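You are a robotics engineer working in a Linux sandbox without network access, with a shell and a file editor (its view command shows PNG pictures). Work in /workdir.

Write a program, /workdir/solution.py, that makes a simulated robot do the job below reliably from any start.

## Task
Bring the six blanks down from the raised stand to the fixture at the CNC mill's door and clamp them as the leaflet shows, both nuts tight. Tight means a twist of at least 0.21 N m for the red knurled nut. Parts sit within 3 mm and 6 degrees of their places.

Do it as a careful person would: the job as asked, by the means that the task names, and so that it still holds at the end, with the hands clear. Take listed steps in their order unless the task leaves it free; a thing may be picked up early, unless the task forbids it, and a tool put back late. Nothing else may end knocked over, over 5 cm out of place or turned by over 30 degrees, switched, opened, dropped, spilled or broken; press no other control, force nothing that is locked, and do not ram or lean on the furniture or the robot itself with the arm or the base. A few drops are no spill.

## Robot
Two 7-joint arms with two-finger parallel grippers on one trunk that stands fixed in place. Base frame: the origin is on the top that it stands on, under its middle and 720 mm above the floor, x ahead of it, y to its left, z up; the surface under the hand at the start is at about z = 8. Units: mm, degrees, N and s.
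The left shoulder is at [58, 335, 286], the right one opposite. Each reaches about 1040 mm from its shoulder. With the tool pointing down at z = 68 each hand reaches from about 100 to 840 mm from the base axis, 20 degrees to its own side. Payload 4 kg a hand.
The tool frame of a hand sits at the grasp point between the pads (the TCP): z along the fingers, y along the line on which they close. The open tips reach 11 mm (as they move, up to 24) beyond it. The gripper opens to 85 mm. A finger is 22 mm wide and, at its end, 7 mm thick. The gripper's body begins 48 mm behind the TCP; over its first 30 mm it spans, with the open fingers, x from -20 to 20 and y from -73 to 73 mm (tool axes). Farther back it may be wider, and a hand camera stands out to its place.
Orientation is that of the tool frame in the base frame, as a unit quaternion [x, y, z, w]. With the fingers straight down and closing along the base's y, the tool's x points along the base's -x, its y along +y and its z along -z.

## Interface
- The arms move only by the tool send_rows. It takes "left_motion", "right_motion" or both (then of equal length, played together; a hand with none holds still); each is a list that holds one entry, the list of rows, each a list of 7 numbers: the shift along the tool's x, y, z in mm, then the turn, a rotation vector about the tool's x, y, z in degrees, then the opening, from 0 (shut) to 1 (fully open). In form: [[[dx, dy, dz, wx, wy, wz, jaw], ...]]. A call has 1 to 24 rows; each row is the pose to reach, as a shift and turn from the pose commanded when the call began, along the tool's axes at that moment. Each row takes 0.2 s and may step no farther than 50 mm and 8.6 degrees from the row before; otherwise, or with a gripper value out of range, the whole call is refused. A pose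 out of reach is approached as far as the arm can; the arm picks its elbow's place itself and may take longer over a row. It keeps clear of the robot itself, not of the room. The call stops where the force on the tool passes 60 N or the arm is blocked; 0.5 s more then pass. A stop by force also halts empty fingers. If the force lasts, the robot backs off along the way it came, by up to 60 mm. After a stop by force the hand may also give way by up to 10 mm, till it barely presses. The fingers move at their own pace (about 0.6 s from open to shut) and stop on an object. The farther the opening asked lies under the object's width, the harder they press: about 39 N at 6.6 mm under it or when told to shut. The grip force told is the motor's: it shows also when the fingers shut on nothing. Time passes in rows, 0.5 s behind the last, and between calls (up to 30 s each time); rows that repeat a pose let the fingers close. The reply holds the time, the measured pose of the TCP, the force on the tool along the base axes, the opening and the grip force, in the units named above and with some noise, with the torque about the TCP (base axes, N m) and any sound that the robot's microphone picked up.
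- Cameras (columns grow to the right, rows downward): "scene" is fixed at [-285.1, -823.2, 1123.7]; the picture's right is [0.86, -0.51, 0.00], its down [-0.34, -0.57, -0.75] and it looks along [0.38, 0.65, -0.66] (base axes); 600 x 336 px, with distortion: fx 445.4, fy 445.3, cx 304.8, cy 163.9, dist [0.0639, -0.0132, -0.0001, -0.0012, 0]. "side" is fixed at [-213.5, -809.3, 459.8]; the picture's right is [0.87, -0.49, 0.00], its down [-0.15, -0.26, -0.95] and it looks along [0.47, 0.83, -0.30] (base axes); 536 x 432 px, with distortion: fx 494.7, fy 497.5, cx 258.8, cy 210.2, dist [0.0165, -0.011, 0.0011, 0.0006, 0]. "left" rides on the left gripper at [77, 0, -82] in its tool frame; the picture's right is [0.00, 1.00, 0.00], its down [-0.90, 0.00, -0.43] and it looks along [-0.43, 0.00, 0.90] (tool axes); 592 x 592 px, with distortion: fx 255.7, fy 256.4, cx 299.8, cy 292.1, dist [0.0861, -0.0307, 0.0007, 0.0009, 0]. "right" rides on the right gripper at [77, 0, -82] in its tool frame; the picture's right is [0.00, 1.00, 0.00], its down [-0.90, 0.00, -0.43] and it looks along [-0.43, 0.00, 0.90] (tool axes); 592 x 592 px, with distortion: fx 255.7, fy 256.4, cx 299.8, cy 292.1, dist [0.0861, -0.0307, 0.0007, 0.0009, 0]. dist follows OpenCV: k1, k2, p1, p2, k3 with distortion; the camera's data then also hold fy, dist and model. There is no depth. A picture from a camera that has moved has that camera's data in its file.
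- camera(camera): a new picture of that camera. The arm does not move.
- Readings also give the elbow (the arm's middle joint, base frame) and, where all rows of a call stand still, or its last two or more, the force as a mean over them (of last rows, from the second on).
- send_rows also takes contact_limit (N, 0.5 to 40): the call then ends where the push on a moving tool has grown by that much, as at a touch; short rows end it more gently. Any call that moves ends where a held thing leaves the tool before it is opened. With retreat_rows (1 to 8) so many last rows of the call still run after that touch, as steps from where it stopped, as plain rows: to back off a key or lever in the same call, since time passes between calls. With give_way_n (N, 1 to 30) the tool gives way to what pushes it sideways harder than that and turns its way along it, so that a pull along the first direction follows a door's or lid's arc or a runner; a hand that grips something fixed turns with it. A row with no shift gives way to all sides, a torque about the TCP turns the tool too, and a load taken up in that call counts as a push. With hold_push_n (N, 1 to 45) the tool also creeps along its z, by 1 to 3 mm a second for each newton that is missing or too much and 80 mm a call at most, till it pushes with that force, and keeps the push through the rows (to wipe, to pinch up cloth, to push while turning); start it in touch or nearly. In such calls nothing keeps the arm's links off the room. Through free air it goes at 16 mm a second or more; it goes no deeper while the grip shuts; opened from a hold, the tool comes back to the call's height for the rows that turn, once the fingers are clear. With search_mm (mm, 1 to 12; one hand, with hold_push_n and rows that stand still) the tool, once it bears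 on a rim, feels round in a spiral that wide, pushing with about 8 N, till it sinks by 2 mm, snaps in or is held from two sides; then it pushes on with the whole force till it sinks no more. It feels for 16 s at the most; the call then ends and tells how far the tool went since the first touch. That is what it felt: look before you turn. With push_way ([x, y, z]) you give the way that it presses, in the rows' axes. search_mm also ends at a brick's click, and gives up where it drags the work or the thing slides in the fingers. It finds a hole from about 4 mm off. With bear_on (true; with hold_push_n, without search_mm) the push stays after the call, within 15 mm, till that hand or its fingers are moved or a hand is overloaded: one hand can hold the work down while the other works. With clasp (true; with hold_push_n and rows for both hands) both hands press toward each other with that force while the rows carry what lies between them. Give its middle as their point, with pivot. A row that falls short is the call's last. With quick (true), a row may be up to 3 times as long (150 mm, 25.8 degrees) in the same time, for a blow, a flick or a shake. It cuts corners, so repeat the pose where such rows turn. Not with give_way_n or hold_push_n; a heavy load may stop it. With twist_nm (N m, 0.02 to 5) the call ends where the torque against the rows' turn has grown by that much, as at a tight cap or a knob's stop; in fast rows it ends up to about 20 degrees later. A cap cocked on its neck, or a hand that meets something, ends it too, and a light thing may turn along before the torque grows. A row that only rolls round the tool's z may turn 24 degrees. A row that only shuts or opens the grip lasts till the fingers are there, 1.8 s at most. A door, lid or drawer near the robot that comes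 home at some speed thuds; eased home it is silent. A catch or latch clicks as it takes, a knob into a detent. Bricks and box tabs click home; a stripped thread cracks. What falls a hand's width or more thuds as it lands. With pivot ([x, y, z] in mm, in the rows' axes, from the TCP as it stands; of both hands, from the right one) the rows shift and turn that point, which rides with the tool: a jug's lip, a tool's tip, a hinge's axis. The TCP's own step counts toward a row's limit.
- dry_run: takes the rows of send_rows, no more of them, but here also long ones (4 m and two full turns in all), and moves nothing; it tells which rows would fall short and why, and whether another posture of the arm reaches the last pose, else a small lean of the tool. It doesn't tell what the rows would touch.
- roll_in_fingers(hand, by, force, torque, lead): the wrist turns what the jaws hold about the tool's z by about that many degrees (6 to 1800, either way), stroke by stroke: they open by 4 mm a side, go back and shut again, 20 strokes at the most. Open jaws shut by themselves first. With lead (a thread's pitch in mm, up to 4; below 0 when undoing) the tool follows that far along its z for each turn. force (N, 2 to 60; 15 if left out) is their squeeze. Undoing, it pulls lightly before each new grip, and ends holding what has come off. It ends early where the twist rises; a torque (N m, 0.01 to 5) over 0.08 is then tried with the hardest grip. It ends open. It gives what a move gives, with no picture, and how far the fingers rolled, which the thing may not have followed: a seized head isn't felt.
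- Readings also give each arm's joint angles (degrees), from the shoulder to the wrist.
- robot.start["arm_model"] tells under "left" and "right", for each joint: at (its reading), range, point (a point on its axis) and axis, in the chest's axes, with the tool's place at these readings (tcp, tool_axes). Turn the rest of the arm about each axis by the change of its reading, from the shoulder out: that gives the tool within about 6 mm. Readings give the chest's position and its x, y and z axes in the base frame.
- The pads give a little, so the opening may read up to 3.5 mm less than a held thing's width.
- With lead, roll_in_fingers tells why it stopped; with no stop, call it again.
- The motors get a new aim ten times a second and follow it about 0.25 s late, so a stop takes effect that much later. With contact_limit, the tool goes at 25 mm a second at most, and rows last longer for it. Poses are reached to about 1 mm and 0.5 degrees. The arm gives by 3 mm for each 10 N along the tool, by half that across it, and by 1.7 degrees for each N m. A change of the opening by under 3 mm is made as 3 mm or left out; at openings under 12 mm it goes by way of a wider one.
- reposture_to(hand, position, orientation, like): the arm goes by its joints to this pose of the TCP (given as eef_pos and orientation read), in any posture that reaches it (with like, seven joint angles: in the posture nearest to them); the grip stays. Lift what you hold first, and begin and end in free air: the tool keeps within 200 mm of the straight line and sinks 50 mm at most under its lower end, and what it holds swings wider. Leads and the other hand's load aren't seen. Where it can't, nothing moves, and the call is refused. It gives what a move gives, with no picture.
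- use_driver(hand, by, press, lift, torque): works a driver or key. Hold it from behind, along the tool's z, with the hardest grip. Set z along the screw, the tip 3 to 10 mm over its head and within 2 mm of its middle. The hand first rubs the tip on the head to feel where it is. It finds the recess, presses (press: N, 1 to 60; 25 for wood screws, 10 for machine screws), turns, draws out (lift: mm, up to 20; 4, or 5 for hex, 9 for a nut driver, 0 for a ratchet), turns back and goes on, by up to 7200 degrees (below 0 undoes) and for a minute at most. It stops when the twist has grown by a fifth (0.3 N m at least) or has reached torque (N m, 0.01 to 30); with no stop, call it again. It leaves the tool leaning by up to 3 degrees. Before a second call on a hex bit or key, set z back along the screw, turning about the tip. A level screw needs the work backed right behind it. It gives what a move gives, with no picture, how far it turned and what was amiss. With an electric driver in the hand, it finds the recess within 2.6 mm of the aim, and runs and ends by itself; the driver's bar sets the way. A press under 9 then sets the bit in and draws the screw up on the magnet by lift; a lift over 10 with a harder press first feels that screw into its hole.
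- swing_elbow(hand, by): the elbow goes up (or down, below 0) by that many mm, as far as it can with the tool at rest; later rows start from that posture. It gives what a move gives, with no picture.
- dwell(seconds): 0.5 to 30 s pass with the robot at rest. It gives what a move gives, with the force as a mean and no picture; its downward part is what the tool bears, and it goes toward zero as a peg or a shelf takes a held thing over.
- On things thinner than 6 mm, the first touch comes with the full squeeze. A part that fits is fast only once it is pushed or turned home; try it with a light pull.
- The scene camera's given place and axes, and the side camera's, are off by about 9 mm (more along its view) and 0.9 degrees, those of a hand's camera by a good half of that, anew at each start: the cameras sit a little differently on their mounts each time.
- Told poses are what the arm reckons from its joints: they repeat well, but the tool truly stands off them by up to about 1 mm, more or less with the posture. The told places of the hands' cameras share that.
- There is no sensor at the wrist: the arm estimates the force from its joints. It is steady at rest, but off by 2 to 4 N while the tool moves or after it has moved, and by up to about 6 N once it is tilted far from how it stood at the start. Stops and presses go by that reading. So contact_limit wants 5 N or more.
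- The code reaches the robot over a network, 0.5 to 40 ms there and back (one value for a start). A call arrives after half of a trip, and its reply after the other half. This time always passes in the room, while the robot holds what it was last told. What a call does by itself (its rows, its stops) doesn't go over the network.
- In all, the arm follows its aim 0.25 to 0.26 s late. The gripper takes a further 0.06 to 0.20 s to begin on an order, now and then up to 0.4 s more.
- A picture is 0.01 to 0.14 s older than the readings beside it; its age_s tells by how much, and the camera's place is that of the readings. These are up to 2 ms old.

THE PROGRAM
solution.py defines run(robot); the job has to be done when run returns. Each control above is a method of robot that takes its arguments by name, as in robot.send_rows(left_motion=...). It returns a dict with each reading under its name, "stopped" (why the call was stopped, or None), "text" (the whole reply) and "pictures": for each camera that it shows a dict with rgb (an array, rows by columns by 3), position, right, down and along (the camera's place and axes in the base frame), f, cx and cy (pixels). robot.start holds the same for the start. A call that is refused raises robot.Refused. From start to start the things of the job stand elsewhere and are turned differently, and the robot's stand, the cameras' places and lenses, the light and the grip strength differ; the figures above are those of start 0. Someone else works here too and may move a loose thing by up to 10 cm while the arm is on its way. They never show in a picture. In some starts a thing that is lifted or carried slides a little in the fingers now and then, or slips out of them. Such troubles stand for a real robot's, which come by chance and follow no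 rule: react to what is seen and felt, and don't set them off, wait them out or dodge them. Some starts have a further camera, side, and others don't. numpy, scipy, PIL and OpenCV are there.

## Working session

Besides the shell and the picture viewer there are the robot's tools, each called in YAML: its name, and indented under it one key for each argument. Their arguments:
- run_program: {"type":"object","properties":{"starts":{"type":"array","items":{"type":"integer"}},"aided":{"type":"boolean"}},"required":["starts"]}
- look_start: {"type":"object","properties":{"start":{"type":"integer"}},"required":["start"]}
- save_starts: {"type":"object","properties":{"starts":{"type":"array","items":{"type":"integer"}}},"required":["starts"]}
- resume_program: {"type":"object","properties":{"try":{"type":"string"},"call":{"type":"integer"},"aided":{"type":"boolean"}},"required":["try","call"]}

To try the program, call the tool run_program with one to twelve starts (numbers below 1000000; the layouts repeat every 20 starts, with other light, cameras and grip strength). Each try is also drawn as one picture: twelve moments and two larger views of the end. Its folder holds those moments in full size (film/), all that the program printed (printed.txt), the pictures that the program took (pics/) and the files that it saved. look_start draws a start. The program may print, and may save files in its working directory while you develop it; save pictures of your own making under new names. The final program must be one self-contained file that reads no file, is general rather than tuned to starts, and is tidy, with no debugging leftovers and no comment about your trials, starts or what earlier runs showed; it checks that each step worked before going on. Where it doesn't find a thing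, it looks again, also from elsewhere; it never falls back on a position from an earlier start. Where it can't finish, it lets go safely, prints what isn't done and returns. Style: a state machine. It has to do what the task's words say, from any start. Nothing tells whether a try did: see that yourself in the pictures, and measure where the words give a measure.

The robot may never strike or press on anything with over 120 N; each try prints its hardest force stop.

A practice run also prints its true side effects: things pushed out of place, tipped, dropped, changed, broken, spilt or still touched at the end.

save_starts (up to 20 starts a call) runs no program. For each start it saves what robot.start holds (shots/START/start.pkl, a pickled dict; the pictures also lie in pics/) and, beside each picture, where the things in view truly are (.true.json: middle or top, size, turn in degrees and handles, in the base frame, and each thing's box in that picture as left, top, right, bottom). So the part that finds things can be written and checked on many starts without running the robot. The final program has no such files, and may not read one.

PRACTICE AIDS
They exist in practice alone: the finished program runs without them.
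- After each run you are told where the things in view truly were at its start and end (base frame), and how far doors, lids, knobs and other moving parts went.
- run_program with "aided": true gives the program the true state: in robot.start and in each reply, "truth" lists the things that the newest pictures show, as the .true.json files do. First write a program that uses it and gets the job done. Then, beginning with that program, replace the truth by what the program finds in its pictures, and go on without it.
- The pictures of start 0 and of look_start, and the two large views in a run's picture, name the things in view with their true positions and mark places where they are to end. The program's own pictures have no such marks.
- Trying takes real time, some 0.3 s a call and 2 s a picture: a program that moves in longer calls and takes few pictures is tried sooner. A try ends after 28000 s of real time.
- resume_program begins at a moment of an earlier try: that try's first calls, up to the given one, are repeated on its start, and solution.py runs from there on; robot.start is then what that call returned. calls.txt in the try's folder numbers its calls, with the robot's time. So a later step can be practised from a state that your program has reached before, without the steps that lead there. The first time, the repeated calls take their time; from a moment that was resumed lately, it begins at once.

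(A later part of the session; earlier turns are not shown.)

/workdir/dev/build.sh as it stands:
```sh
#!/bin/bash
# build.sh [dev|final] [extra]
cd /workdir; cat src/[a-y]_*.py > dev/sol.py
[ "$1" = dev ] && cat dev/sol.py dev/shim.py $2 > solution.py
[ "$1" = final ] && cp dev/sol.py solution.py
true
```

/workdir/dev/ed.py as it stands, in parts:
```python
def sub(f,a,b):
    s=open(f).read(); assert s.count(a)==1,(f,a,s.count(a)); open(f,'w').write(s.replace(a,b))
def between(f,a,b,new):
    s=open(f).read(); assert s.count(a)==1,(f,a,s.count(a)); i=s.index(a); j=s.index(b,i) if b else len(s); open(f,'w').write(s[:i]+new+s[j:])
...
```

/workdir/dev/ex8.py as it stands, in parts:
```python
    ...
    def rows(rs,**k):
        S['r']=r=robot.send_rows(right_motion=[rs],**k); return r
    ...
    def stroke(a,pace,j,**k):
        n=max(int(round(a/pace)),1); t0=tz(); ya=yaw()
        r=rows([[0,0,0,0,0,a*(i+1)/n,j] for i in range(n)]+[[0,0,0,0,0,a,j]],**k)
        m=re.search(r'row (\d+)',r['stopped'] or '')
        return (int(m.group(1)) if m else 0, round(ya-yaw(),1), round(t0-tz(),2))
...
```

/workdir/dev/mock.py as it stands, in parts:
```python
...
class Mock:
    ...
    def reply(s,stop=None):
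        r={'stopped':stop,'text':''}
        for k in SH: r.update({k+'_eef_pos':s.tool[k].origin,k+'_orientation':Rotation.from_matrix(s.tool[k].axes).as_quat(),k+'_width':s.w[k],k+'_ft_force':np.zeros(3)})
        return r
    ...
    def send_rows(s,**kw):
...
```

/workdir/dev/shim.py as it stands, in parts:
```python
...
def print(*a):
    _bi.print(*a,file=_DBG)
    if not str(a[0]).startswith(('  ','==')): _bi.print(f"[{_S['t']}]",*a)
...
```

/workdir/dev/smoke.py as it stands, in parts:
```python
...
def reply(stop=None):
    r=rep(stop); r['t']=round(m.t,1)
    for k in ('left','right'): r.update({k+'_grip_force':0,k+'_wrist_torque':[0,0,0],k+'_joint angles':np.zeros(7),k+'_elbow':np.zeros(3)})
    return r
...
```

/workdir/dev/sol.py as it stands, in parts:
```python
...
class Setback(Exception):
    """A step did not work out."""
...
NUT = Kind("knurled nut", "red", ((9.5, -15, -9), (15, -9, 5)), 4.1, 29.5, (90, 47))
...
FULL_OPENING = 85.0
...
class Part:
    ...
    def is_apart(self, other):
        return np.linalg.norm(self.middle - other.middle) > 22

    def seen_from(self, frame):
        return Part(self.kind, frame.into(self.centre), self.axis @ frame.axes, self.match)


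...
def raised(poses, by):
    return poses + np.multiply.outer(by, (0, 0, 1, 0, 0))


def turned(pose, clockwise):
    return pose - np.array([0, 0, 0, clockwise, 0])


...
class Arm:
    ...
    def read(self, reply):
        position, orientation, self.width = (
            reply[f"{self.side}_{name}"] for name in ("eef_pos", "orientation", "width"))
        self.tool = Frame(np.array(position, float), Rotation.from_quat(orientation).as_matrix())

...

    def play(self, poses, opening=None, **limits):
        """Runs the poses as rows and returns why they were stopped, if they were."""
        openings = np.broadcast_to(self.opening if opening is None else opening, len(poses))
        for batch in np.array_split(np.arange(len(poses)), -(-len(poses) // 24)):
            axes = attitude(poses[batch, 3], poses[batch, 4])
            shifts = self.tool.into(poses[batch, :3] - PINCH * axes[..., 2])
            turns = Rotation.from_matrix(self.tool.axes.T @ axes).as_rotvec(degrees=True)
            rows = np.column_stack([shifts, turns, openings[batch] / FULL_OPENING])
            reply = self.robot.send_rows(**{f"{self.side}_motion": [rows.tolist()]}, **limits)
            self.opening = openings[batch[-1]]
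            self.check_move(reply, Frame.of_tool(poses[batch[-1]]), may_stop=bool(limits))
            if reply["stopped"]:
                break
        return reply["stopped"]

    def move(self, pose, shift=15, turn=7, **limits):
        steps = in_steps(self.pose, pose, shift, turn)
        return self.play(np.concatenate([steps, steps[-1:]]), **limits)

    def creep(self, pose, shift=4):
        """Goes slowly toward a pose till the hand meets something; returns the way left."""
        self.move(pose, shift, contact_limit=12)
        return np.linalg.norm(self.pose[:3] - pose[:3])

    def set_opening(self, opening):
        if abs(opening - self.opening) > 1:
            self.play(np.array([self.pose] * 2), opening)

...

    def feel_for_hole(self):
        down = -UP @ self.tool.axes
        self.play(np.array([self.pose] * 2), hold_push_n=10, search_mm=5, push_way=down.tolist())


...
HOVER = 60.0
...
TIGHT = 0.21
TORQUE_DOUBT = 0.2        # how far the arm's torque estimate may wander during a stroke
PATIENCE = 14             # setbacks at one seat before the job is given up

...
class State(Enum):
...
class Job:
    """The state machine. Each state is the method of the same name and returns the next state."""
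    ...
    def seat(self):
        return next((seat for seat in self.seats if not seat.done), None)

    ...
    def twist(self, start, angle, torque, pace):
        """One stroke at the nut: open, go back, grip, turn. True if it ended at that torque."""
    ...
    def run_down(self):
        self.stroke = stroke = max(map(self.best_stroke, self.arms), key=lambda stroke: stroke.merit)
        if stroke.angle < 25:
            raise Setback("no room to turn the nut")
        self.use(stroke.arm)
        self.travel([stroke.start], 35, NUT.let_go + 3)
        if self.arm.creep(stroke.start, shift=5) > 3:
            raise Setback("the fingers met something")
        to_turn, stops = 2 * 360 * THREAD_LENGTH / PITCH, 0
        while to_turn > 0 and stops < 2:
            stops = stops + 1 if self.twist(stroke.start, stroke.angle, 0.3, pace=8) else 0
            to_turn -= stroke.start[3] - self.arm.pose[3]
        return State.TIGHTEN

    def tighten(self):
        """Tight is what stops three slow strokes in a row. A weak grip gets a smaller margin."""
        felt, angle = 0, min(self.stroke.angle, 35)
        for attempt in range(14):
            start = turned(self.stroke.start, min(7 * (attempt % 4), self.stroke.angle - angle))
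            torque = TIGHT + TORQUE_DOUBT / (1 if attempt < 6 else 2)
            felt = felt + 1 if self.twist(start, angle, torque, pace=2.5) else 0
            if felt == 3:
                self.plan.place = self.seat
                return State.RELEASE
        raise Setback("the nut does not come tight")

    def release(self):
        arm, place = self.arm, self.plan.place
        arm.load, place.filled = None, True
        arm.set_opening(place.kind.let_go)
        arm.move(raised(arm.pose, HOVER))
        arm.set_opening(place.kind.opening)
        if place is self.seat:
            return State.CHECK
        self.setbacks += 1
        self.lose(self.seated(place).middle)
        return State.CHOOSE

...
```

```bash
cd /workdir && cat runs/018_start43/exp.txt
```

```text
nut [([213.0, 284.0, 123.0], 24.0)]
-2 hand 246.8 shut 0.1 held -0.1 29.2 [([213.0, 284.0, 123.0], 24.0)]
-2 hand 249.1 shut 0.1 held -0.2 28.9 [([213.0, 284.0, 123.0], 24.0)]
-2 hand 250.8 shut 0.12 held -0.26 29.2 [([213.0, 284.0, 123.0], 24.0)]
-2 hand 253.0 shut -0.03 held -0.3 29.2 [([213.0, 284.0, 123.0], 25.0)]
-2 hand 255.2 shut -0.02 held -0.31 29.6 [([213.0, 284.0, 123.0], 25.0)]
-2 hand 256.9 shut -0.01 held -0.16 29.6 [([213.0, 284.0, 123.0], 25.0)]
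-2 hand 258.9 shut -0.03 held -0.14 29.6 [([213.0, 284.0, 123.0], 26.0)]
-2 hand 261.0 shut -0.08 held -0.18 29.6 [([213.0, 284.0, 123.0], 26.0)]
-2 hand 263.2 shut 0.05 held -0.16 30.0 [([213.0, 284.0, 123.0], 26.0)]
-2 hand 264.9 shut -0.1 held -0.13 30.0 [([213.0, 284.0, 123.0], 26.0)]
-2 hand 266.8 shut 0.1 held -0.13 30.0 [([213.0, 284.0, 123.0], 26.0)]
-2 hand 268.9 shut 0.04 held -0.06 30.0 [([213.0, 284.0, 123.0], 26.0)]
2 hand 267.0 shut 0.05 held 0.15 30.0 [([213.0, 284.0, 123.0], 26.0)]
2 hand 264.7 shut -0.08 held 0.14 30.0 [([213.0, 284.0, 123.0], 26.0)]
2 hand 262.7 shut 0.07 held 0.14 30.0 [([213.0, 284.0, 123.0], 26.0)]
2 hand 261.1 shut -0.04 held 0.07 29.6 [([213.0, 284.0, 123.0], 26.0)]
2 hand 259.1 shut 0.04 held 0.08 29.6 [([213.0, 284.0, 123.0], 26.0)]
2 hand 257.2 shut -0.03 held 0.06 29.6 [([213.0, 284.0, 123.0], 26.0)]
2 hand 254.9 shut -0.02 held -0.08 29.2 [([213.0, 284.0, 123.0], 26.0)]
2 hand 253.0 shut -0.11 held 0.18 29.2 [([213.0, 284.0, 123.0], 26.0)]
2 hand 250.8 shut -0.1 held 0.25 28.9 [([213.0, 284.0, 123.0], 26.0)]
2 hand 249.1 shut -0.06 held 0.27 29.2 [([213.0, 284.0, 123.0], 26.0)]
2 hand 246.7 shut 0.14 held 0.31 29.2 [([213.0, 284.0, 123.0], 26.0)]
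2 hand 244.9 shut 0.09 held 0.24 29.6 [([213.0, 284.0, 123.0], 26.0)]
2 hand 243.0 shut 0.0 held 0.19 29.6 [([213.0, 284.0, 123.0], 25.0)]
2 hand 241.0 shut 0.08 held 0.26 29.6 [([213.0, 284.0, 123.0], 25.0)]
2 hand 238.9 shut 0.01 held 0.17 30.0 [([213.0, 284.0, 123.0], 25.0)]
2 hand 237.1 shut 0.0 held 0.18 30.0 [([213.0, 284.0, 123.0], 25.0)]
2 hand 234.8 shut -0.08 held 0.14 30.0 [([213.0, 284.0, 123.0], 25.0)]
2 hand 232.8 shut 0.07 held 0.13 30.0 [([213.0, 284.0, 123.0], 25.0)]
2 hand 231.1 shut 0.05 held 0.12 30.0 [([213.0, 284.0, 123.0], 25.0)]
2 hand 229.0 shut 0.08 held 0.04 29.6 [([213.0, 284.0, 123.0], 25.0)]
2 hand 227.1 shut 0.08 held 0.03 29.6 [([213.0, 284.0, 123.0], 25.0)]
2 hand 225.0 shut -0.08 held -0.01 29.6 [([213.0, 284.0, 123.0], 25.0)]
sweep 0 hand 260.9 shut -0.01 held 0.13 30.0 [([213.0, 284.0, 123.0], 25.0)]
sweep 7 hand 253.7 shut -0.1 held -0.02 29.2 [([213.0, 284.0, 123.0], 25.0)]
sweep 14 hand 246.7 shut -0.09 held 0.27 29.2 [([213.0, 284.0, 123.0], 25.0)]
sweep 21 hand 240.1 shut 0.11 held 0.24 29.6 [([213.0, 284.0, 123.0], 25.0)]
sweep 28 hand 233.2 shut -0.01 held 0.12 30.0 [([213.0, 284.0, 123.0], 25.0)]
sweep 5 hand 255.7 shut -0.06 held 0.08 29.6 [([213.0, 284.0, 123.0], 25.0)]
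sweep 12 hand 248.9 shut 0.05 held 0.26 28.9 [([213.0, 284.0, 123.0], 25.0)]
sweep 19 hand 241.8 shut 0.09 held 0.25 29.6 [([213.0, 284.0, 123.0], 24.0)]
sweep 26 hand 235.0 shut 0.01 held 0.18 30.0 [([213.0, 284.0, 123.0], 24.0)]
sweep 3 hand 257.7 shut 0.1 held 0.07 29.6 [([213.0, 284.0, 123.0], 24.0)]
sweep 10 hand 250.8 shut -0.08 held 0.16 29.2 [([213.0, 284.0, 123.0], 24.0)]
sweep 17 hand 244.3 shut 0.06 held 0.21 29.6 [([213.0, 284.0, 123.0], 24.0)]
sweep 24 hand 236.6 shut -0.04 held 0.18 30.0 [([213.0, 284.0, 123.0], 24.0)]
sweep 1 hand 260.1 shut -0.09 held 0.09 30.0 [([213.0, 284.0, 123.0], 24.0)]
```

```bash
cd /workdir && for d in 012_start22 012_start29 012_start31 012_start35 016_start43 016_start51; do echo $d; awk '/^== RUN_DOWN/{printf "\n  R:"} /^== TIGHTEN/{printf " T:"} /twist_nm/{ if (match($0,/in row [0-9]+/)) printf "%s,", substr($0,RSTART+7,RLENGTH-7); else printf "." }' runs/$d/debug.txt; echo; done; grep -h THERE runs/016_start43/debug.txt runs/016_start51/debug.txt | cut -c1-110
```

```text
012_start22

  R:.............................8,.....3,5, T:3,13,9,
  R:.............19,3, T:6,3,14,
012_start29

  R:.......................5,.......9,...9,5, T:.3,9,.6,3,2,
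  R:..............3,3, T:8,10,7,
012_start31

  R:......3,..19,....20,3, T:......3,..5,3,12,
  R:.............18,4, T:..9,..12,10,7,
012_start35

  R:.....................4,.............8,3, T:8,8,5,
  R:..............2,4, T:8,7,4,
016_start43

  R:4,......4,..........8,...8,.5,..........5,..2,2, T:8,4,3,
  R:.11,..........19,..3,19, T:.16,....2,3,.4,3,.8,5,
  R:3,3, T:....9,.3,3,9,
016_start51

  R:...............4,3, T:7,....8,3,2,
  R:.....13,........9,2, T:3,3,10,
  THERE True [-0.5  0.3  1.2] m0.92 m0.79 steel[195.  385.5  89. ] tilt0@0 m0.00 <steel err[-0.   0.5 -0. ] t0
  THERE True [-0.2  0.3  1.2] m0.92 m0.89 steel[248.9 416.9  89. ] tilt0@0 m0.00 <steel err[-0.1  0.9 -0. ] t0
  THERE True [ 0.3 -0.4  0.1] m0.93 m0.90 steel[194.8 447.9  89. ] tilt0@0 m0.00 <steel err[-0.2  0.9 -0. ] t0
  THERE True [ 0.2 -0.5  1.3] m0.97 m0.95 brass[195.3 253.5  89. ] tilt0@0 m0.00 <brass err[ 0.3  0.5 -0. ] t0
  THERE True [-0.1 -0.2  1.4] m0.93 m0.94 brass[249.2 284.9  89. ] tilt0@0 m0.00 <brass err[ 0.2 -0.1 -0. ] t0
  THERE True [-0.3 -0.4  0.7] m0.88 m0.81 steel[195.  385.5  89. ] tilt0@0 m0.00 <steel err[-0.   0.5 -0. ] t0
  THERE True [ 0.2 -0.7  0.8] m0.92 m0.90 steel[248.9 416.9  89. ] tilt0@0 m0.00 <steel err[-0.1  0.9 -0. ] t0
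  THERE True [ 0.2 -0.3  1.3] m0.80 m0.93 steel[194.8 447.9  89. ] tilt0@0 m0.00 <steel err[-0.2  0.9 -0. ] t0
  THERE True [ 0.1 -0.2  1.2] m0.88 m0.89 brass[195.3 253.5  89. ] tilt0@0 m0.00 <brass err[ 0.3  0.5 -0. ] t0
  THERE True [-0.2  0.4  0.7] m0.83 m0.90 brass[249.2 284.9  89. ] tilt0@0 m0.00 <brass err[ 0.2 -0.1 -0. ] t0
  THERE False None m0.95 m0.00 brass[195.2 315.9  89. ] tilt0@0 m0.00 <brass err[ 0.2 -0.1 -0. ] t0>
  THERE True [ 0.1 -0.3  1.4] m0.95 m0.00 m0.89 brass[195.2 315.9  89. ] tilt0@0 m0.00 <brass err[ 0.2 -0.1 -0
  THERE True [-0.  -0.4  2.3] m0.80 m0.68 bell [212.9 416.8 108. ] tilt0@0 m0.00 <bell  err[ 0.9 -0.2 -0. ] t0
  THERE True [-0.3 -0.3  1.4] m0.65 m0.59 bell [212.9 416.8 108. ] tilt0@0 m0.00 <bell  err[ 0.9 -0.2 -0. ] t0
  THERE False None m0.88 m0.00 bell [213.2 284.8 108. ] tilt0@0 m0.00 <bell  err[ 0.2  0.8 -0. ] t0>
  THERE True [ 0.2 -0.7  1.2] m0.88 m0.00 m0.70 bell [213.2 284.8 108. ] tilt0@0 m0.00 <bell  err[ 0.2  0.8 -0
  THERE True [-0.4  0.1  0.6] m0.82 m0.89 knurl[212.2 417.3 127.9] tilt0@0 m0.00 <red k err[-0.8  1.3 -0.1] t0
  THERE True [-0.2  0.6 -0.9] m0.86 m0.94 knurl[212.2 417.3 127.9] tilt0@0 m0.00 <red k err[-0.8  1.3 -0.1] t0
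  THERE True [-0.2  0.  -0.9] m0.81 m0.89 knurl[211.8 285.3 127.9] tilt0@0 m0.00 <red k err[-1.2  1.3 -0.1] t0
  THERE True [ 0.4 -0.6  2.1] m0.88 m0.90 steel[194.8 283.6  88.8] tilt0@0 m0.00 <steel err[-0.2 -1.4 -0.2] t0
  THERE True [-0.2 -0.4  1.1] m0.97 m0.94 steel[248.7 315.8  88.9] tilt0@0 m0.00 <steel err[-0.3 -0.2 -0.1] t0
  THERE True [ 0.7 -0.4  1.4] m0.95 m0.92 steel[194.7 347.   88.9] tilt0@0 m0.00 <steel err[-0.3  0.  -0.1] t0
  THERE True [ 0.6 -1.2  0.1] m0.92 m0.96 brass[194.7 152.6  88.9] tilt0@0 m0.00 <brass err[-0.3 -0.4 -0.1] t0
  THERE True [ 0.5 -0.5  1.3] m0.85 m0.95 brass[248.7 183.8  88.9] tilt0@0 m0.00 <brass err[-0.3 -0.2 -0.1] t0
  THERE False None m0.00 m0.88 steel[194.7 284.6  88.9] tilt0@0 m0.00 <steel err[-0.3 -0.4 -0.1] t0>
  THERE False None m0.00 m0.87 steel[248.7 315.8  88.9] tilt0@0 m0.00 <steel err[-0.3 -0.2 -0.1] t0>
  THERE False None m0.00 m0.90 steel[194.7 347.   88.9] tilt0@0 m0.00 <steel err[-0.3  0.  -0.1] t0>
  THERE True [0.9 0.1 1.7] m0.88 m0.72 brass[194.7 152.6  88.9] tilt0@0 m0.00 <brass err[-0.3 -0.4 -0.1] t0>
  THERE False None m0.00 m0.89 brass[248.7 183.8  88.9] tilt0@0 m0.00 <brass err[-0.3 -0.2 -0.1] t0>
  THERE True [ 0.7 -0.6  1.6] m0.87 m0.92 brass[194.7 215.   88.9] tilt0@0 m0.00 <brass err[-0.3  0.  -0.1] t0
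  THERE True [-0.5  0.   0.2] m0.00 m0.88 m0.91 steel[194.7 284.6  88.9] tilt0@0 m0.00 <steel err[-0.3 -0.4 -0
  THERE True [-0.4 -0.7 -0.1] m0.00 m0.87 m0.92 steel[248.7 315.8  88.9] tilt0@0 m0.00 <steel err[-0.3 -0.2 -0
  THERE True [ 0.2 -0.3  0.5] m0.00 m0.90 m0.78 steel[194.7 347.   88.9] tilt0@0 m0.00 <steel err[-0.3  0.  -0
  THERE True [-0.5 -0.3  1.2] m0.00 m0.89 m0.93 brass[248.7 183.8  88.9] tilt0@0 m0.00 <brass err[-0.3 -0.2 -0
  THERE True [ 0.5 -0.3  1.4] m0.84 m0.55 bell [212.7 314.8 107.8] tilt0@0 m0.00 <bell  err[ 0.7 -1.2 -0.2] t0
  THERE True [-0.2  0.1  2. ] m0.64 m0.71 bell [212.7 314.8 107.8] tilt0@0 m0.00 <bell  err[ 0.7 -1.2 -0.2] t0
  THERE True [0.6 0.4 3.7] m0.88 m0.84 bell [212.8 182.8 107.8] tilt0@0 m0.00 <bell  err[ 0.8 -1.2 -0.2] t0>
  THERE True [-0.3  0.6 -0. ] m0.83 m0.93 knurl[212.7 314.8 127.8] tilt0@0 m0.00 <red k err[-0.3 -1.2 -0.2] t0
  THERE True [ 0.4  0.9 -0.5] m0.88 m0.94 knurl[212.7 314.8 127.8] tilt0@0 m0.00 <red k err[-0.3 -1.2 -0.2] t0
  THERE True [ 0.1 -0.1  0.2] m0.74 m0.82 knurl[212.8 182.8 127.8] tilt0@0 m0.00 <red k err[-0.2 -1.2 -0.2] t0
```

```bash
cd /workdir && cat dev/ed.py; for d in runs/00[7-9]* runs/01[0-4]*; do f=$d/printed.txt; m=$(grep -hE "^(\[[0-9.]+\] )?[A-Z_]+: " $f | grep -v "test slip" | cut -c1-70 | head -4 | tr '\n' ';'); echo "$(basename $d) $(grep -c DROP $f) $m"; done
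```

```text
def sub(f,a,b):
    s=open(f).read(); assert s.count(a)==1,(f,a,s.count(a)); open(f,'w').write(s.replace(a,b))
def between(f,a,b,new):
    s=open(f).read(); assert s.count(a)==1,(f,a,s.count(a)); i=s.index(a); j=s.index(b,i) if b else len(s); open(f,'w').write(s[:i]+new+s[j:])
A,V,S,D,J=('/workdir/src/'+n+'.py' for n in ('a_head','b_vision','c_space','d_arm','e_job'))
007_start16 0 
008_start16 0 
009_start20 0 CHECK: the steel blank 2 is not seen in its place;CHECK: the steel blank 2 is not seen in its place;CHECK: the steel blank 2 is not seen in its place;APPROACH: the steel blank is not as it was last seen;
009_start26 0 
010_start21 0 RUN_DOWN: the right hand did not get to its aim: None;RUN_DOWN: the right hand did not get to its aim: None;RECOVER: the right hand did not get to its aim: None;RUN_DOWN: the right hand did not get to its aim: None;
010_start22 0 APPROACH: the steel blank is not as it was last seen;APPROACH: the steel blank is not as it was last seen;APPROACH: the steel blank is not as it was last seen;APPROACH: the steel blank is not as it was last seen;
010_start23 0 CHECK: 413.78523372171367 is not a number from -400 to 400;CHECK: no clear way for the left hand;CHECK: no clear way for the left hand;CHECK: no clear way for the left hand;
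010_start24 0 CHECK: not seen in place: bell clamp over the brass blanks;GRIP: the knurled nut slipped;
010_start25 0 
010_start27 0 TIGHTEN: the nut does not come tight;RECOVER: the right hand did not get to its aim: None;TIGHTEN: the right hand did not get to its aim: None;RECOVER: the right hand did not get to its aim: None;
010_start28 0 APPROACH: the brass blank is not as it was last seen;TIGHTEN: the nut does not come tight;
010_start29 0 CHOOSE: no bell clamp is in sight and in reach;CHOOSE: no bell clamp is in sight and in reach;CHOOSE: no bell clamp is in sight and in reach;CHOOSE: no bell clamp is in sight and in reach;
010_start30 0 GRIP: the bell clamp slipped;TIGHTEN: the right hand did not get to its aim: None;RECOVER: the right hand did not get to its aim: None;
010_start31 0 TIGHTEN: the right hand did not get to its aim: None;RECOVER: the right hand did not get to its aim: None;TIGHTEN: the nut does not come tight;RECOVER: the right hand did not get to its aim: None;
010_start32 0 APPROACH: 459.6516498784499 is not a number from -400 to 400;GRIP: the knurled nut slipped;
010_start33 0 CHECK: 402.4465467993509 is not a number from -400 to 400;TIGHTEN: the nut does not come tight;RECOVER: the right hand did not get to its aim: None;APPROACH: the knurled nut is not as it was last seen;
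011_start23 0 
012_start22 0 
012_start29 0 [280.9] CHECK: not seen in place: steel blank 1;[397.1] CHECK: not seen in place: steel blank 1;[530.4] CHECK: not seen in place: steel blank 3;[1047.1] GRIP: the fingers did not shut on the knurled nut;
012_start31 0 
012_start35 0 
013_start34 4 [129.1] APPROACH: the steel blank is not as it was last seen;[145.6] APPROACH: the steel blank is not as it was last seen;[206.1] APPROACH: the steel blank is not as it was last seen;[232.1] APPROACH: the steel blank is not as it was last seen;
013_start36 4 [132.1] APPROACH: the steel blank is not as it was last seen;[623.3] CHOOSE: no steel blank is in sight and in reach;[783.8] APPROACH: the steel blank is not as it was last seen;[1102.3] CHOOSE: no steel blank is in sight and in reach;
013_start37 4 [148.7] LOWER: the left hand did not get to its aim;[151.1] LOWER: the steel blank has turned in the fingers;[208.7] LOWER: the left hand did not get to its aim;[210.2] RECOVER: the left hand did not get to its aim;
013_start38 4 [845.7] APPROACH: the brass blank is not as it was last seen;[877.2] CHOOSE: no brass blank is in sight and in reach;[1306.2] CHOOSE: no brass blank is in sight and in reach;[1734.6] CHOOSE: no brass blank is in sight and in reach;
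013_start39 4 [857.7] CHOOSE: no brass blank is in sight and in reach;[945.0] APPROACH: the brass blank is not as it was last seen;[1291.8] CHOOSE: no brass blank is in sight and in reach;[1719.5] CHOOSE: no brass blank is in sight and in reach;
013_start40 4 [299.1] APPROACH: the brass blank is not as it was last seen;[1065.7] APPROACH: the brass blank is not as it was last seen;[1318.2] APPROACH: the brass blank is not as it was last seen;[1589.4] CHOOSE: no brass blank is in sight and in reach;
013_start44 4 [204.6] LOWER: the left hand did not get to its aim;[206.1] RECOVER: the left hand did not get to its aim;[267.7] LOWER: the right hand did not get to its aim;[269.2] RECOVER: the right hand did not get to its aim;
013_start47 3 [234.8] APPROACH: the brass blank is not as it was last seen;[250.8] APPROACH: the brass blank is not as it was last seen;[339.9] APPROACH: the brass blank is not as it was last seen;[428.0] APPROACH: the brass blank is not as it was last seen;
014_start41 0 APPROACH: the knurled nut is not as it was last seen;
014_start42 0 
014_start43 0 TIGHTEN: the nut does not come tight;TIGHTEN: the nut does not come tight;
014_start45 0 
014_start46 0 
014_start48 0 LOWER: the brass blank has turned in the fingers;
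014_start49 0 GRIP: the fingers did not shut on the bell clamp;
014_start50 0 
014_start51 0 RUN_DOWN: the right hand did not get to its aim;
014_start52 0 
```

```bash
cd /workdir && for s in 24 30 32; do grep -B4 -m1 "slipped" runs/010_start$s/printed.txt | cut -c1-330; echo; done; grep -B4 "slipped" runs/01[356]_*/debug.txt | grep -B1 slipped | sed -e 's/ q\[[^]]*\] el[0-9]*//' | cut -c1-250 | head -40
```

```text
  327.0 r [157.8  38.7  60.1 -40.4  24.8] w48.0 g0.1 F[-0.3 -1.1  0.8] Tz0.05 q[ 54  32   0 125 -51  32 131] el7  
  329.8 r [157.4  39.5  14.8 -39.7  24.7] w48.0 g0.0 F[-1.3 -1.6  0.8] Tz0.0 q[ 50  39  -6 126 -59  25 142] el25 {'contact_limit': 12} 
  330.9 r [157.2  39.6  14.4 -39.8  25.1] w30.1 g45.1 F[-1.2 -1.2  0.1] Tz0.06 q[ 49  39  -6 126 -60  25 143] el28  
  332.1 r [157.5  38.6  63.7 -40.   24.8] w0.0 g35.5 F[ 0.5 -1.  -1.1] Tz-0.03 q[ 55  31   1 125 -51  33 131] el4  ['stopped in row 5 (right hand): the held thing left the tool; the commanded pose is now the measured one']
GRIP: the knurled nut slipped

  218.2 r [181.1 172.5  79.9 -59.8  25. ] w42.5 g0.1 F[-0.8 -1.7  2.1] Tz0.1 q[ 79  36  22 109 -62  40 109] el61  
  220.7 r [181.7 172.2  35.2 -60.1  24.9] w42.5 g0.1 F[-0.1 -0.8  1.8] Tz0.25 q[ 76  42  19 111 -70  36 118] el58 {'contact_limit': 12} 
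  222.1 r [181.6 172.3  35.3 -60.1  24.9] w23.2 g28.8 F[-0.2 -0.5  1.9] Tz0.26 q[ 76  42  19 111 -70  36 118] el58  
  223.3 r [180.4 172.5  94.2 -60.1  24.9] w0.0 g16.1 F[ 0.5 -0.5  1.4] Tz-0.02 q[ 80  35  23 109 -59  41 106] el61  ['stopped in row 5 (right hand): the held thing left the tool; the commanded pose is now the measured one']
GRIP: the bell clamp slipped

  272.8 r [191.3  26.2  60.2 -39.9  25.1] w47.4 g0.1 F[ 1.  -0.4  2.5] Tz0.05 q[ 39  34 -13 123 -38  30 124] el45  
  275.5 r [191.   25.3  15.  -40.3  25. ] w47.4 g0.0 F[-0.2  0.3  2.4] Tz0.02 q[ 37  41 -16 124 -42  23 130] el60 {'contact_limit': 12} 
  276.4 r [190.8  25.1  14.8 -40.2  24.8] w30.0 g23.4 F[ 0.  -0.2  2. ] Tz0.03 q[ 37  41 -16 124 -42  22 130] el61  
  277.8 r [191.4  25.1  74.7 -39.9  24.7] w0.0 g19.3 F[-0.4 -0.5  1.3] Tz-0.06 q[ 40  31 -12 122 -36  33 122] el40  ['stopped in row 6 (right hand): the held thing left the tool; the commanded pose is now the measured one']
GRIP: the knurled nut slipped

runs/013_start38/debug.txt-  2555.8 r [212.  279.6 137.3 -94.8  32.6] w32.9 g35.4 F[ 1.  -2.5 14.9] Tz0.4  
runs/013_start38/debug.txt:START_THREAD: the knurled nut slipped
--
runs/013_start47/debug.txt-  1576.1 l [ 285.8  600.7  165.4 -110.2  -14.6] w0.0 g24.4 F[-0.6  0.   0.2] Tz-0.1  ['stopped in row 3 (left hand): the held thing left the tool; the commanded pose is now the measured one']
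runs/013_start47/debug.txt:GRIP: the brass blank slipped
--
runs/016_start26/debug.txt-  1345.9 l [ 213.2   89.5   31.5 -114.8   58.7] w10.1 g34.3 F[ 0.8 -2.1  5.8] Tz0.33 {'contact_limit': 12} ['stopped in row 11 (left hand): the force on the tool changed by as much as was asked']
runs/016_start26/debug.txt:LOWER: the knurled nut slipped
--
runs/016_start32/debug.txt-  897.0 r [ -52.3 -149.8   84.6  -40.7  -30. ] w0.0 g17.5 F[ 0.  -0.4 -0.6] Tz-0.15  ['stopped in row 5 (right hand): the held thing left the tool; the commanded pose is now the measured one']
runs/016_start32/debug.txt:GRIP: the knurled nut slipped
```

```bash
cd /workdir && cp -r src src_016 && cd dev && python3 - <<'EOF'
from ed import *
sub(D,'''        position, orientation, self.width = (
            reply[f"{self.side}_{name}"] for name in ("eef_pos", "orientation", "width"))
''','''        position, orientation, self.width, self.torque = (
            reply[f"{self.side}_{name}"] for name in ("eef_pos", "orientation", "width", "wrist_torque"))
''')
sub(D,'''    def play(self, poses, opening=None, **limits):''','''    def send(self, rows, **limits):
        return self.robot.send_rows(**{f"{self.side}_motion": [rows]}, **limits)

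    def play(self, poses, opening=None, **limits):''')
sub(D,'''self.robot.send_rows(**{f"{self.side}_motion": [rows.tolist()]}, **limits)''','''self.send(rows.tolist(), **limits)''')
sub(D,'''    def feel_for_hole(self):''','''    def ease_off(self, opening):
        """Opens the fingers and returns the clockwise twist that they held. The arm stays at rest,
        because only then is its torque estimate steady."""
        held = self.torque[2]
        self.read(self.send([[0, 0, 0, 0, 0, 0, opening / FULL_OPENING]] * 2))
        self.opening = opening
        return held - self.torque[2]

    def feel_for_hole(self):''')
sub(J,'''TORQUE_DOUBT = 0.2        # how far the arm's torque estimate may wander during a stroke
''','''SNUG = 0.3                # more than the arm's torque estimate wanders while a nut runs free
MOST_TWIST = 0.75
KNURL = 36.0              # how well the fingers hold a nut varies over this angle
''')
sub(J,"stroke.angle, 0.3, pace=8)","stroke.angle, SNUG, pace=8)")
between(J,"    def tighten(self):","    def release(self):",'''    def tighten(self):
        """Short strokes, each from a new grip on the knurl, till the nut has twice borne the twist."""
        twists = []
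        for first in (0, 3, 1.5, 4.5):
            for angle in np.arange(first, min(KNURL + 1, self.stroke.angle - 5), 6):
                self.twist(turned(self.stroke.start, angle), 5, MOST_TWIST, pace=3)
                twists.append(self.arm.ease_off(NUT.let_go + 3))
            if sorted(twists)[-2] >= TIGHT:
                print(f"The {self.seat.name} bears {max(twists):.2f} N m.")
                self.plan.place = self.seat
                return State.RELEASE
            if max(twists) < TIGHT * 0.6:
                break
        raise Setback("the nut is not tight yet")

''')
sub(J,'''        arm.set_opening(place.kind.let_go)
        arm.move(raised(arm.pose, HOVER))''','''        arm.set_opening(max(arm.opening, place.kind.let_go))
        arm.move(raised(arm.pose, HOVER))''')
EOF
cat > x_slip.py <<'EOF'

_H={'rng':None,'plan':set()}
def _grip(self):
    arm, part = self.arm, self.plan.part
    if self.seat.name not in _H['plan']: return _G(self)
    _H['plan'].remove(self.seat.name)
    self.loose = [other for other in self.loose if other.is_apart(part)]
    arm.move(raised(self.pick, 45)); arm.creep(self.pick, shift=5); arm.set_opening(0)
    ld=part.seen_from(arm.tool); n=int(_H['rng'].integers(2,5))
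    poses=raised(self.pick,np.array([12,24,36,48,60,60,60.]))
    arm.play(poses,[0]*n+[part.kind.width+8]*(7-n)); arm.set_opening(0); arm.load=ld
    print('DROP',self.seat.name,n)
    raise Setback('test slip')
_G=Job.grip; Job.grip=_grip
_eo=Arm.ease_off
def _eo2(a,o):
    t=_eo(a,o); print(f'  HELDTW {t:.2f}'); return t
Arm.ease_off=_eo2
def _hook(job,state):
    if _H['rng'] is None:
        st=job.arms[0].robot.start
        _H['rng']=np.random.default_rng(int(st['pictures']['left']['rgb'].sum()))
        _H['plan']={s.name for s in job.seats[:6]}
EOF
cd .. && bash dev/build.sh dev dev/x_slip.py && cd dev && grep -n "twist_nm\|def reply" -A3 mock.py | head -40
```

```text
13:    def reply(s,stop=None):
14-        r={'stopped':stop,'text':''}
15-        for k in SH: r.update({k+'_eef_pos':s.tool[k].origin,k+'_orientation':Rotation.from_matrix(s.tool[k].axes).as_quat(),k+'_width':s.w[k],k+'_ft_force':np.zeros(3)})
16-        return r
--
49:                    if s.turn[p]>2200 and 'twist_nm' in kw: return s.reply('the torque grew')
50-        return s.reply()
51-mock_route=_route=Reach.route; RL=[]
52-def route(R,a,b,seed):
```

```bash
cd /workdir/dev && cat mock.py | cut -c1-260
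```

```text
from t6 import *
import sys, types, io, contextlib
NV=1
class Mock:
    class Refused(Exception): pass
    def __init__(s,st,edit=None):
        s.start=load(st); s.cell,s.parts=world(st)
        if edit: edit(s)
        s.tool={k:Frame(np.array(s.start[k+'_eef_pos']),Rotation.from_quat(s.start[k+'_orientation']).as_matrix()) for k in SH}
        s.w={k:85. for k in SH}; s.held={k:None for k in SH}; s.t=0; s.calls=0; s.turn={}; s.pics=0; s.dev=[]; s.q={}; s.hops=0; s.trep=0
    def pose(s,k):
        a=s.tool[k]; yaw=heading_of(a.axes[:,1])-90; return np.array([*a.out(16*UP),yaw,slope(-a.axes[:,2],yaw)])
    def reply(s,stop=None):
        r={'stopped':stop,'text':''}
        for k in SH: r.update({k+'_eef_pos':s.tool[k].origin,k+'_orientation':Rotation.from_matrix(s.tool[k].axes).as_quat(),k+'_width':s.w[k],k+'_ft_force':np.zeros(3)})
        return r
    def dry_run(s,**k): return {'text':'ok'}
    def reposture_to(s,hand,position,orientation,like):
        from k3 import fk
        k=hand; sg=np.array([-1,1,1,1,1,1] if k=='left' else [1,1,1,-1,1,-1]); like=np.array(like)
        q0=s.q[k] if s.q.get(k) is not None else np.insert(joints_for(SH[k],s.pose(k))*sg,2,0); p0=s.pose(k); s.q[k]=like
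        n=s.tool[k]=Frame(np.array(position),Rotation.from_quat(orientation).as_matrix()); s.calls+=1; s.hops+=1
        dt=.6+np.abs(like-q0).max()*.05; s.t+=dt; s.trep+=dt
        assert np.linalg.norm(fk(SH[k],k[0],like)[2]-s.pose(k)[:3])<2 and np.abs(fk(SH[k],k[0],like)[3].as_matrix()-n.axes).max()<.01
        mid=fk(SH[k],k[0],(q0+like)/2)[2]; a,b=p0[:3],s.pose(k)[:3]; u=np.clip((mid-a)@(b-a)/((b-a)@(b-a)+1e-9),0,1)
        s.dev.append(np.linalg.norm(a+u*(b-a)-mid)); assert mid[2]>min(a[2],b[2])-40
        if s.held[k]: p,l=s.held[k]; p.centre=n.out(l.centre); p.axis=n.axes@l.axis
        return s.reply()
    def dwell(s,seconds): s.t+=seconds; return s.reply()
    def send_rows(s,**kw):
        k='left' if 'left_motion' in kw else 'right'; rows=np.array(kw[k+'_motion'][0]); f=s.tool[k]; s.q[k]=None; s.calls+=1; s.t+=.5
        assert len(rows)<=24 and np.abs(rows).max()<400
        for r in rows:
            s.t+=.2
            n=Frame(f.out(r[:3]),f.axes@Rotation.from_rotvec(r[3:6],degrees=True).as_matrix()); o=s.tool[k]
            d=Rotation.from_matrix(o.axes.T@n.axes).as_rotvec(degrees=True)
            assert np.linalg.norm(n.origin-o.origin)<50 and (np.linalg.norm(d)<8.6 or (np.linalg.norm(d[:2])<.05 and abs(d[2])<24)),(d,n.origin-o.origin)
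            assert 0<=r[6]<=1
            if s.held[k] and s.turn.get(s.held[k][0],0)>20 and r[6]==0 and n.origin[2]>o.origin[2]+.5: n=o
            s.tool[k]=n
            if r[6]>0: s.held[k]=None; s.w[k]=r[6]*85
            elif not s.held[k]:
                p=min(s.parts,key=lambda p:p.distance(n.out(16*UP))); s.w[k]=0
                if p.distance(n.out(16*UP))<14: s.held[k]=(p,p.seen_from(n)); s.w[k]=p.kind.width
            if s.held[k]:
                p,l=s.held[k]; p.centre=n.out(l.centre); p.axis=n.axes@l.axis
                if p.kind is NUT and 115<p.centre[2]<138 and s.cell.ground(p.centre)==67:
                    s.turn[p]=s.turn.get(p,0)+np.linalg.norm(d)
                    if s.turn[p]>2200 and 'twist_nm' in kw: return s.reply('the torque grew')
        return s.reply()
mock_route=_route=Reach.route; RL=[]
def route(R,a,b,seed):
    t=time.time(); o=_route(R,a,b,seed); RL.append((R,a,b,time.time()-t,o))
    if time.time()-t>1.5 or o is None: print('route',a.round(),b.round(),'%.1fs'%(time.time()-t),None if o is None else len(o),file=sys.stderr)
    return o
Reach.route=route
def play(st,edit=None,verbose=True):
    m=Mock(st,edit)
    def look(a):
        m.pics+=1; a.camera=Frame(np.array([77,0,-82.]),np.array([[0,1,0],[-.9,0,-.43],[-.43,0,.9]]).T)
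        return types.SimpleNamespace(eye=Frame(a.tool.out(a.camera.origin),a.tool.axes@a.camera.axes),tool=a.tool)
    sol.find_pose=lambda v,kind,near:next((Part(p.kind,p.centre.copy(),p.axis.copy(),.6) for p in m.parts if p.kind is kind and np.linalg.norm(p.middle-near)<28),None)
    sol.Arm.look=look
    sol.fit=lambda v,p,s:Part(p.kind,p.centre,p.axis,.7)
    sol.spot_fixture=lambda v:np.array([*m.cell.fixture.origin,0])
    sol.calibrate_camera=lambda v:(np.zeros(6),m.cell.fixture)
    sol.spot_stand=lambda *a:m.cell.surfaces[-1]
    sol.find_parts=lambda v,spots,seats,dr:[Part(p.kind,p.centre.copy(),p.axis.copy(),1) for p in m.parts if (p.is_upright or p.kind is dr) and len(spots) and np.linalg.norm(spots[:,:2]-p.centre[:2],axis=1).min()<5]
    sol.find_held=lambda v,l:l
    sol.is_there=lambda v,e:len(v)>NV
    J=Job(m); log=[]
    for name in ('grip','lower','tighten','search','inspect'):
        def w(f=getattr(J,name),name=name):
            p=J.arm.pose
            log.append(f"{name[0]}{J.arm.side[0].upper()}({p[0]:.0f},{p[1]:.0f} y{wrap(p[3]):.0f} l{p[4]:.0f})" if name!='tighten' else 'stroke%s%s/%d'%(J.arm.side[0],J.stroke.start[3:],J.stroke.angle)); return f()
        setattr(J,name,w)
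    t=time.time(); o=io.StringIO()
    with contextlib.redirect_stdout(o): J.run()
    msg=[l for l in o.getvalue().split('\n') if l and not l.startswith('pull')]
    if verbose: print(st,len(m.parts),f'cpu {time.time()-t:.0f} sim {m.t:.0f} calls {m.calls} pics {m.pics} hops {m.hops} {m.trep:.0f}s dev {np.percentile(m.dev,[50,95,100]).round()}',msg,'\n    ',' '.join(log))
    return J,m,msg,log
if __name__=='__main__':
    for st in sys.argv[1:]: play(int(st))
```

```bash
cd /workdir/dev && python3 - <<'EOF'
from ed import *
sub('mock.py',"k+'_ft_force':np.zeros(3)})","k+'_ft_force':np.zeros(3),k+'_wrist_torque':[0,0,.3*bool(s.held[k] and s.turn.get(s.held[k][0],0)>2200)]})")
sub('smoke.py',"k+'_wrist_torque':[0,0,0],","")
EOF
time python3 smoke.py 3 | tail -22
```

```text
[59.3] DROP steel blank 1 3
[59.3] GRIP: test slip
[104.1] DROP steel blank 2 4
[104.1] GRIP: test slip
[130.0] DROP steel blank 3 3
[130.0] GRIP: test slip
[174.1] DROP brass blank 1 4
[174.1] GRIP: test slip
[221.2] DROP brass blank 2 2
[221.2] GRIP: test slip
[287.1] DROP brass blank 3 2
[287.1] GRIP: test slip
[678.0] The knurled nut over the steel blanks bears 0.30 N m.
[889.8] The knurled nut over the brass blanks bears 0.30 N m.
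[905.3] The fixture is loaded and both nuts are tight.
real	0m17.160s
user	0m27.364s
sys	0m1.760s
```

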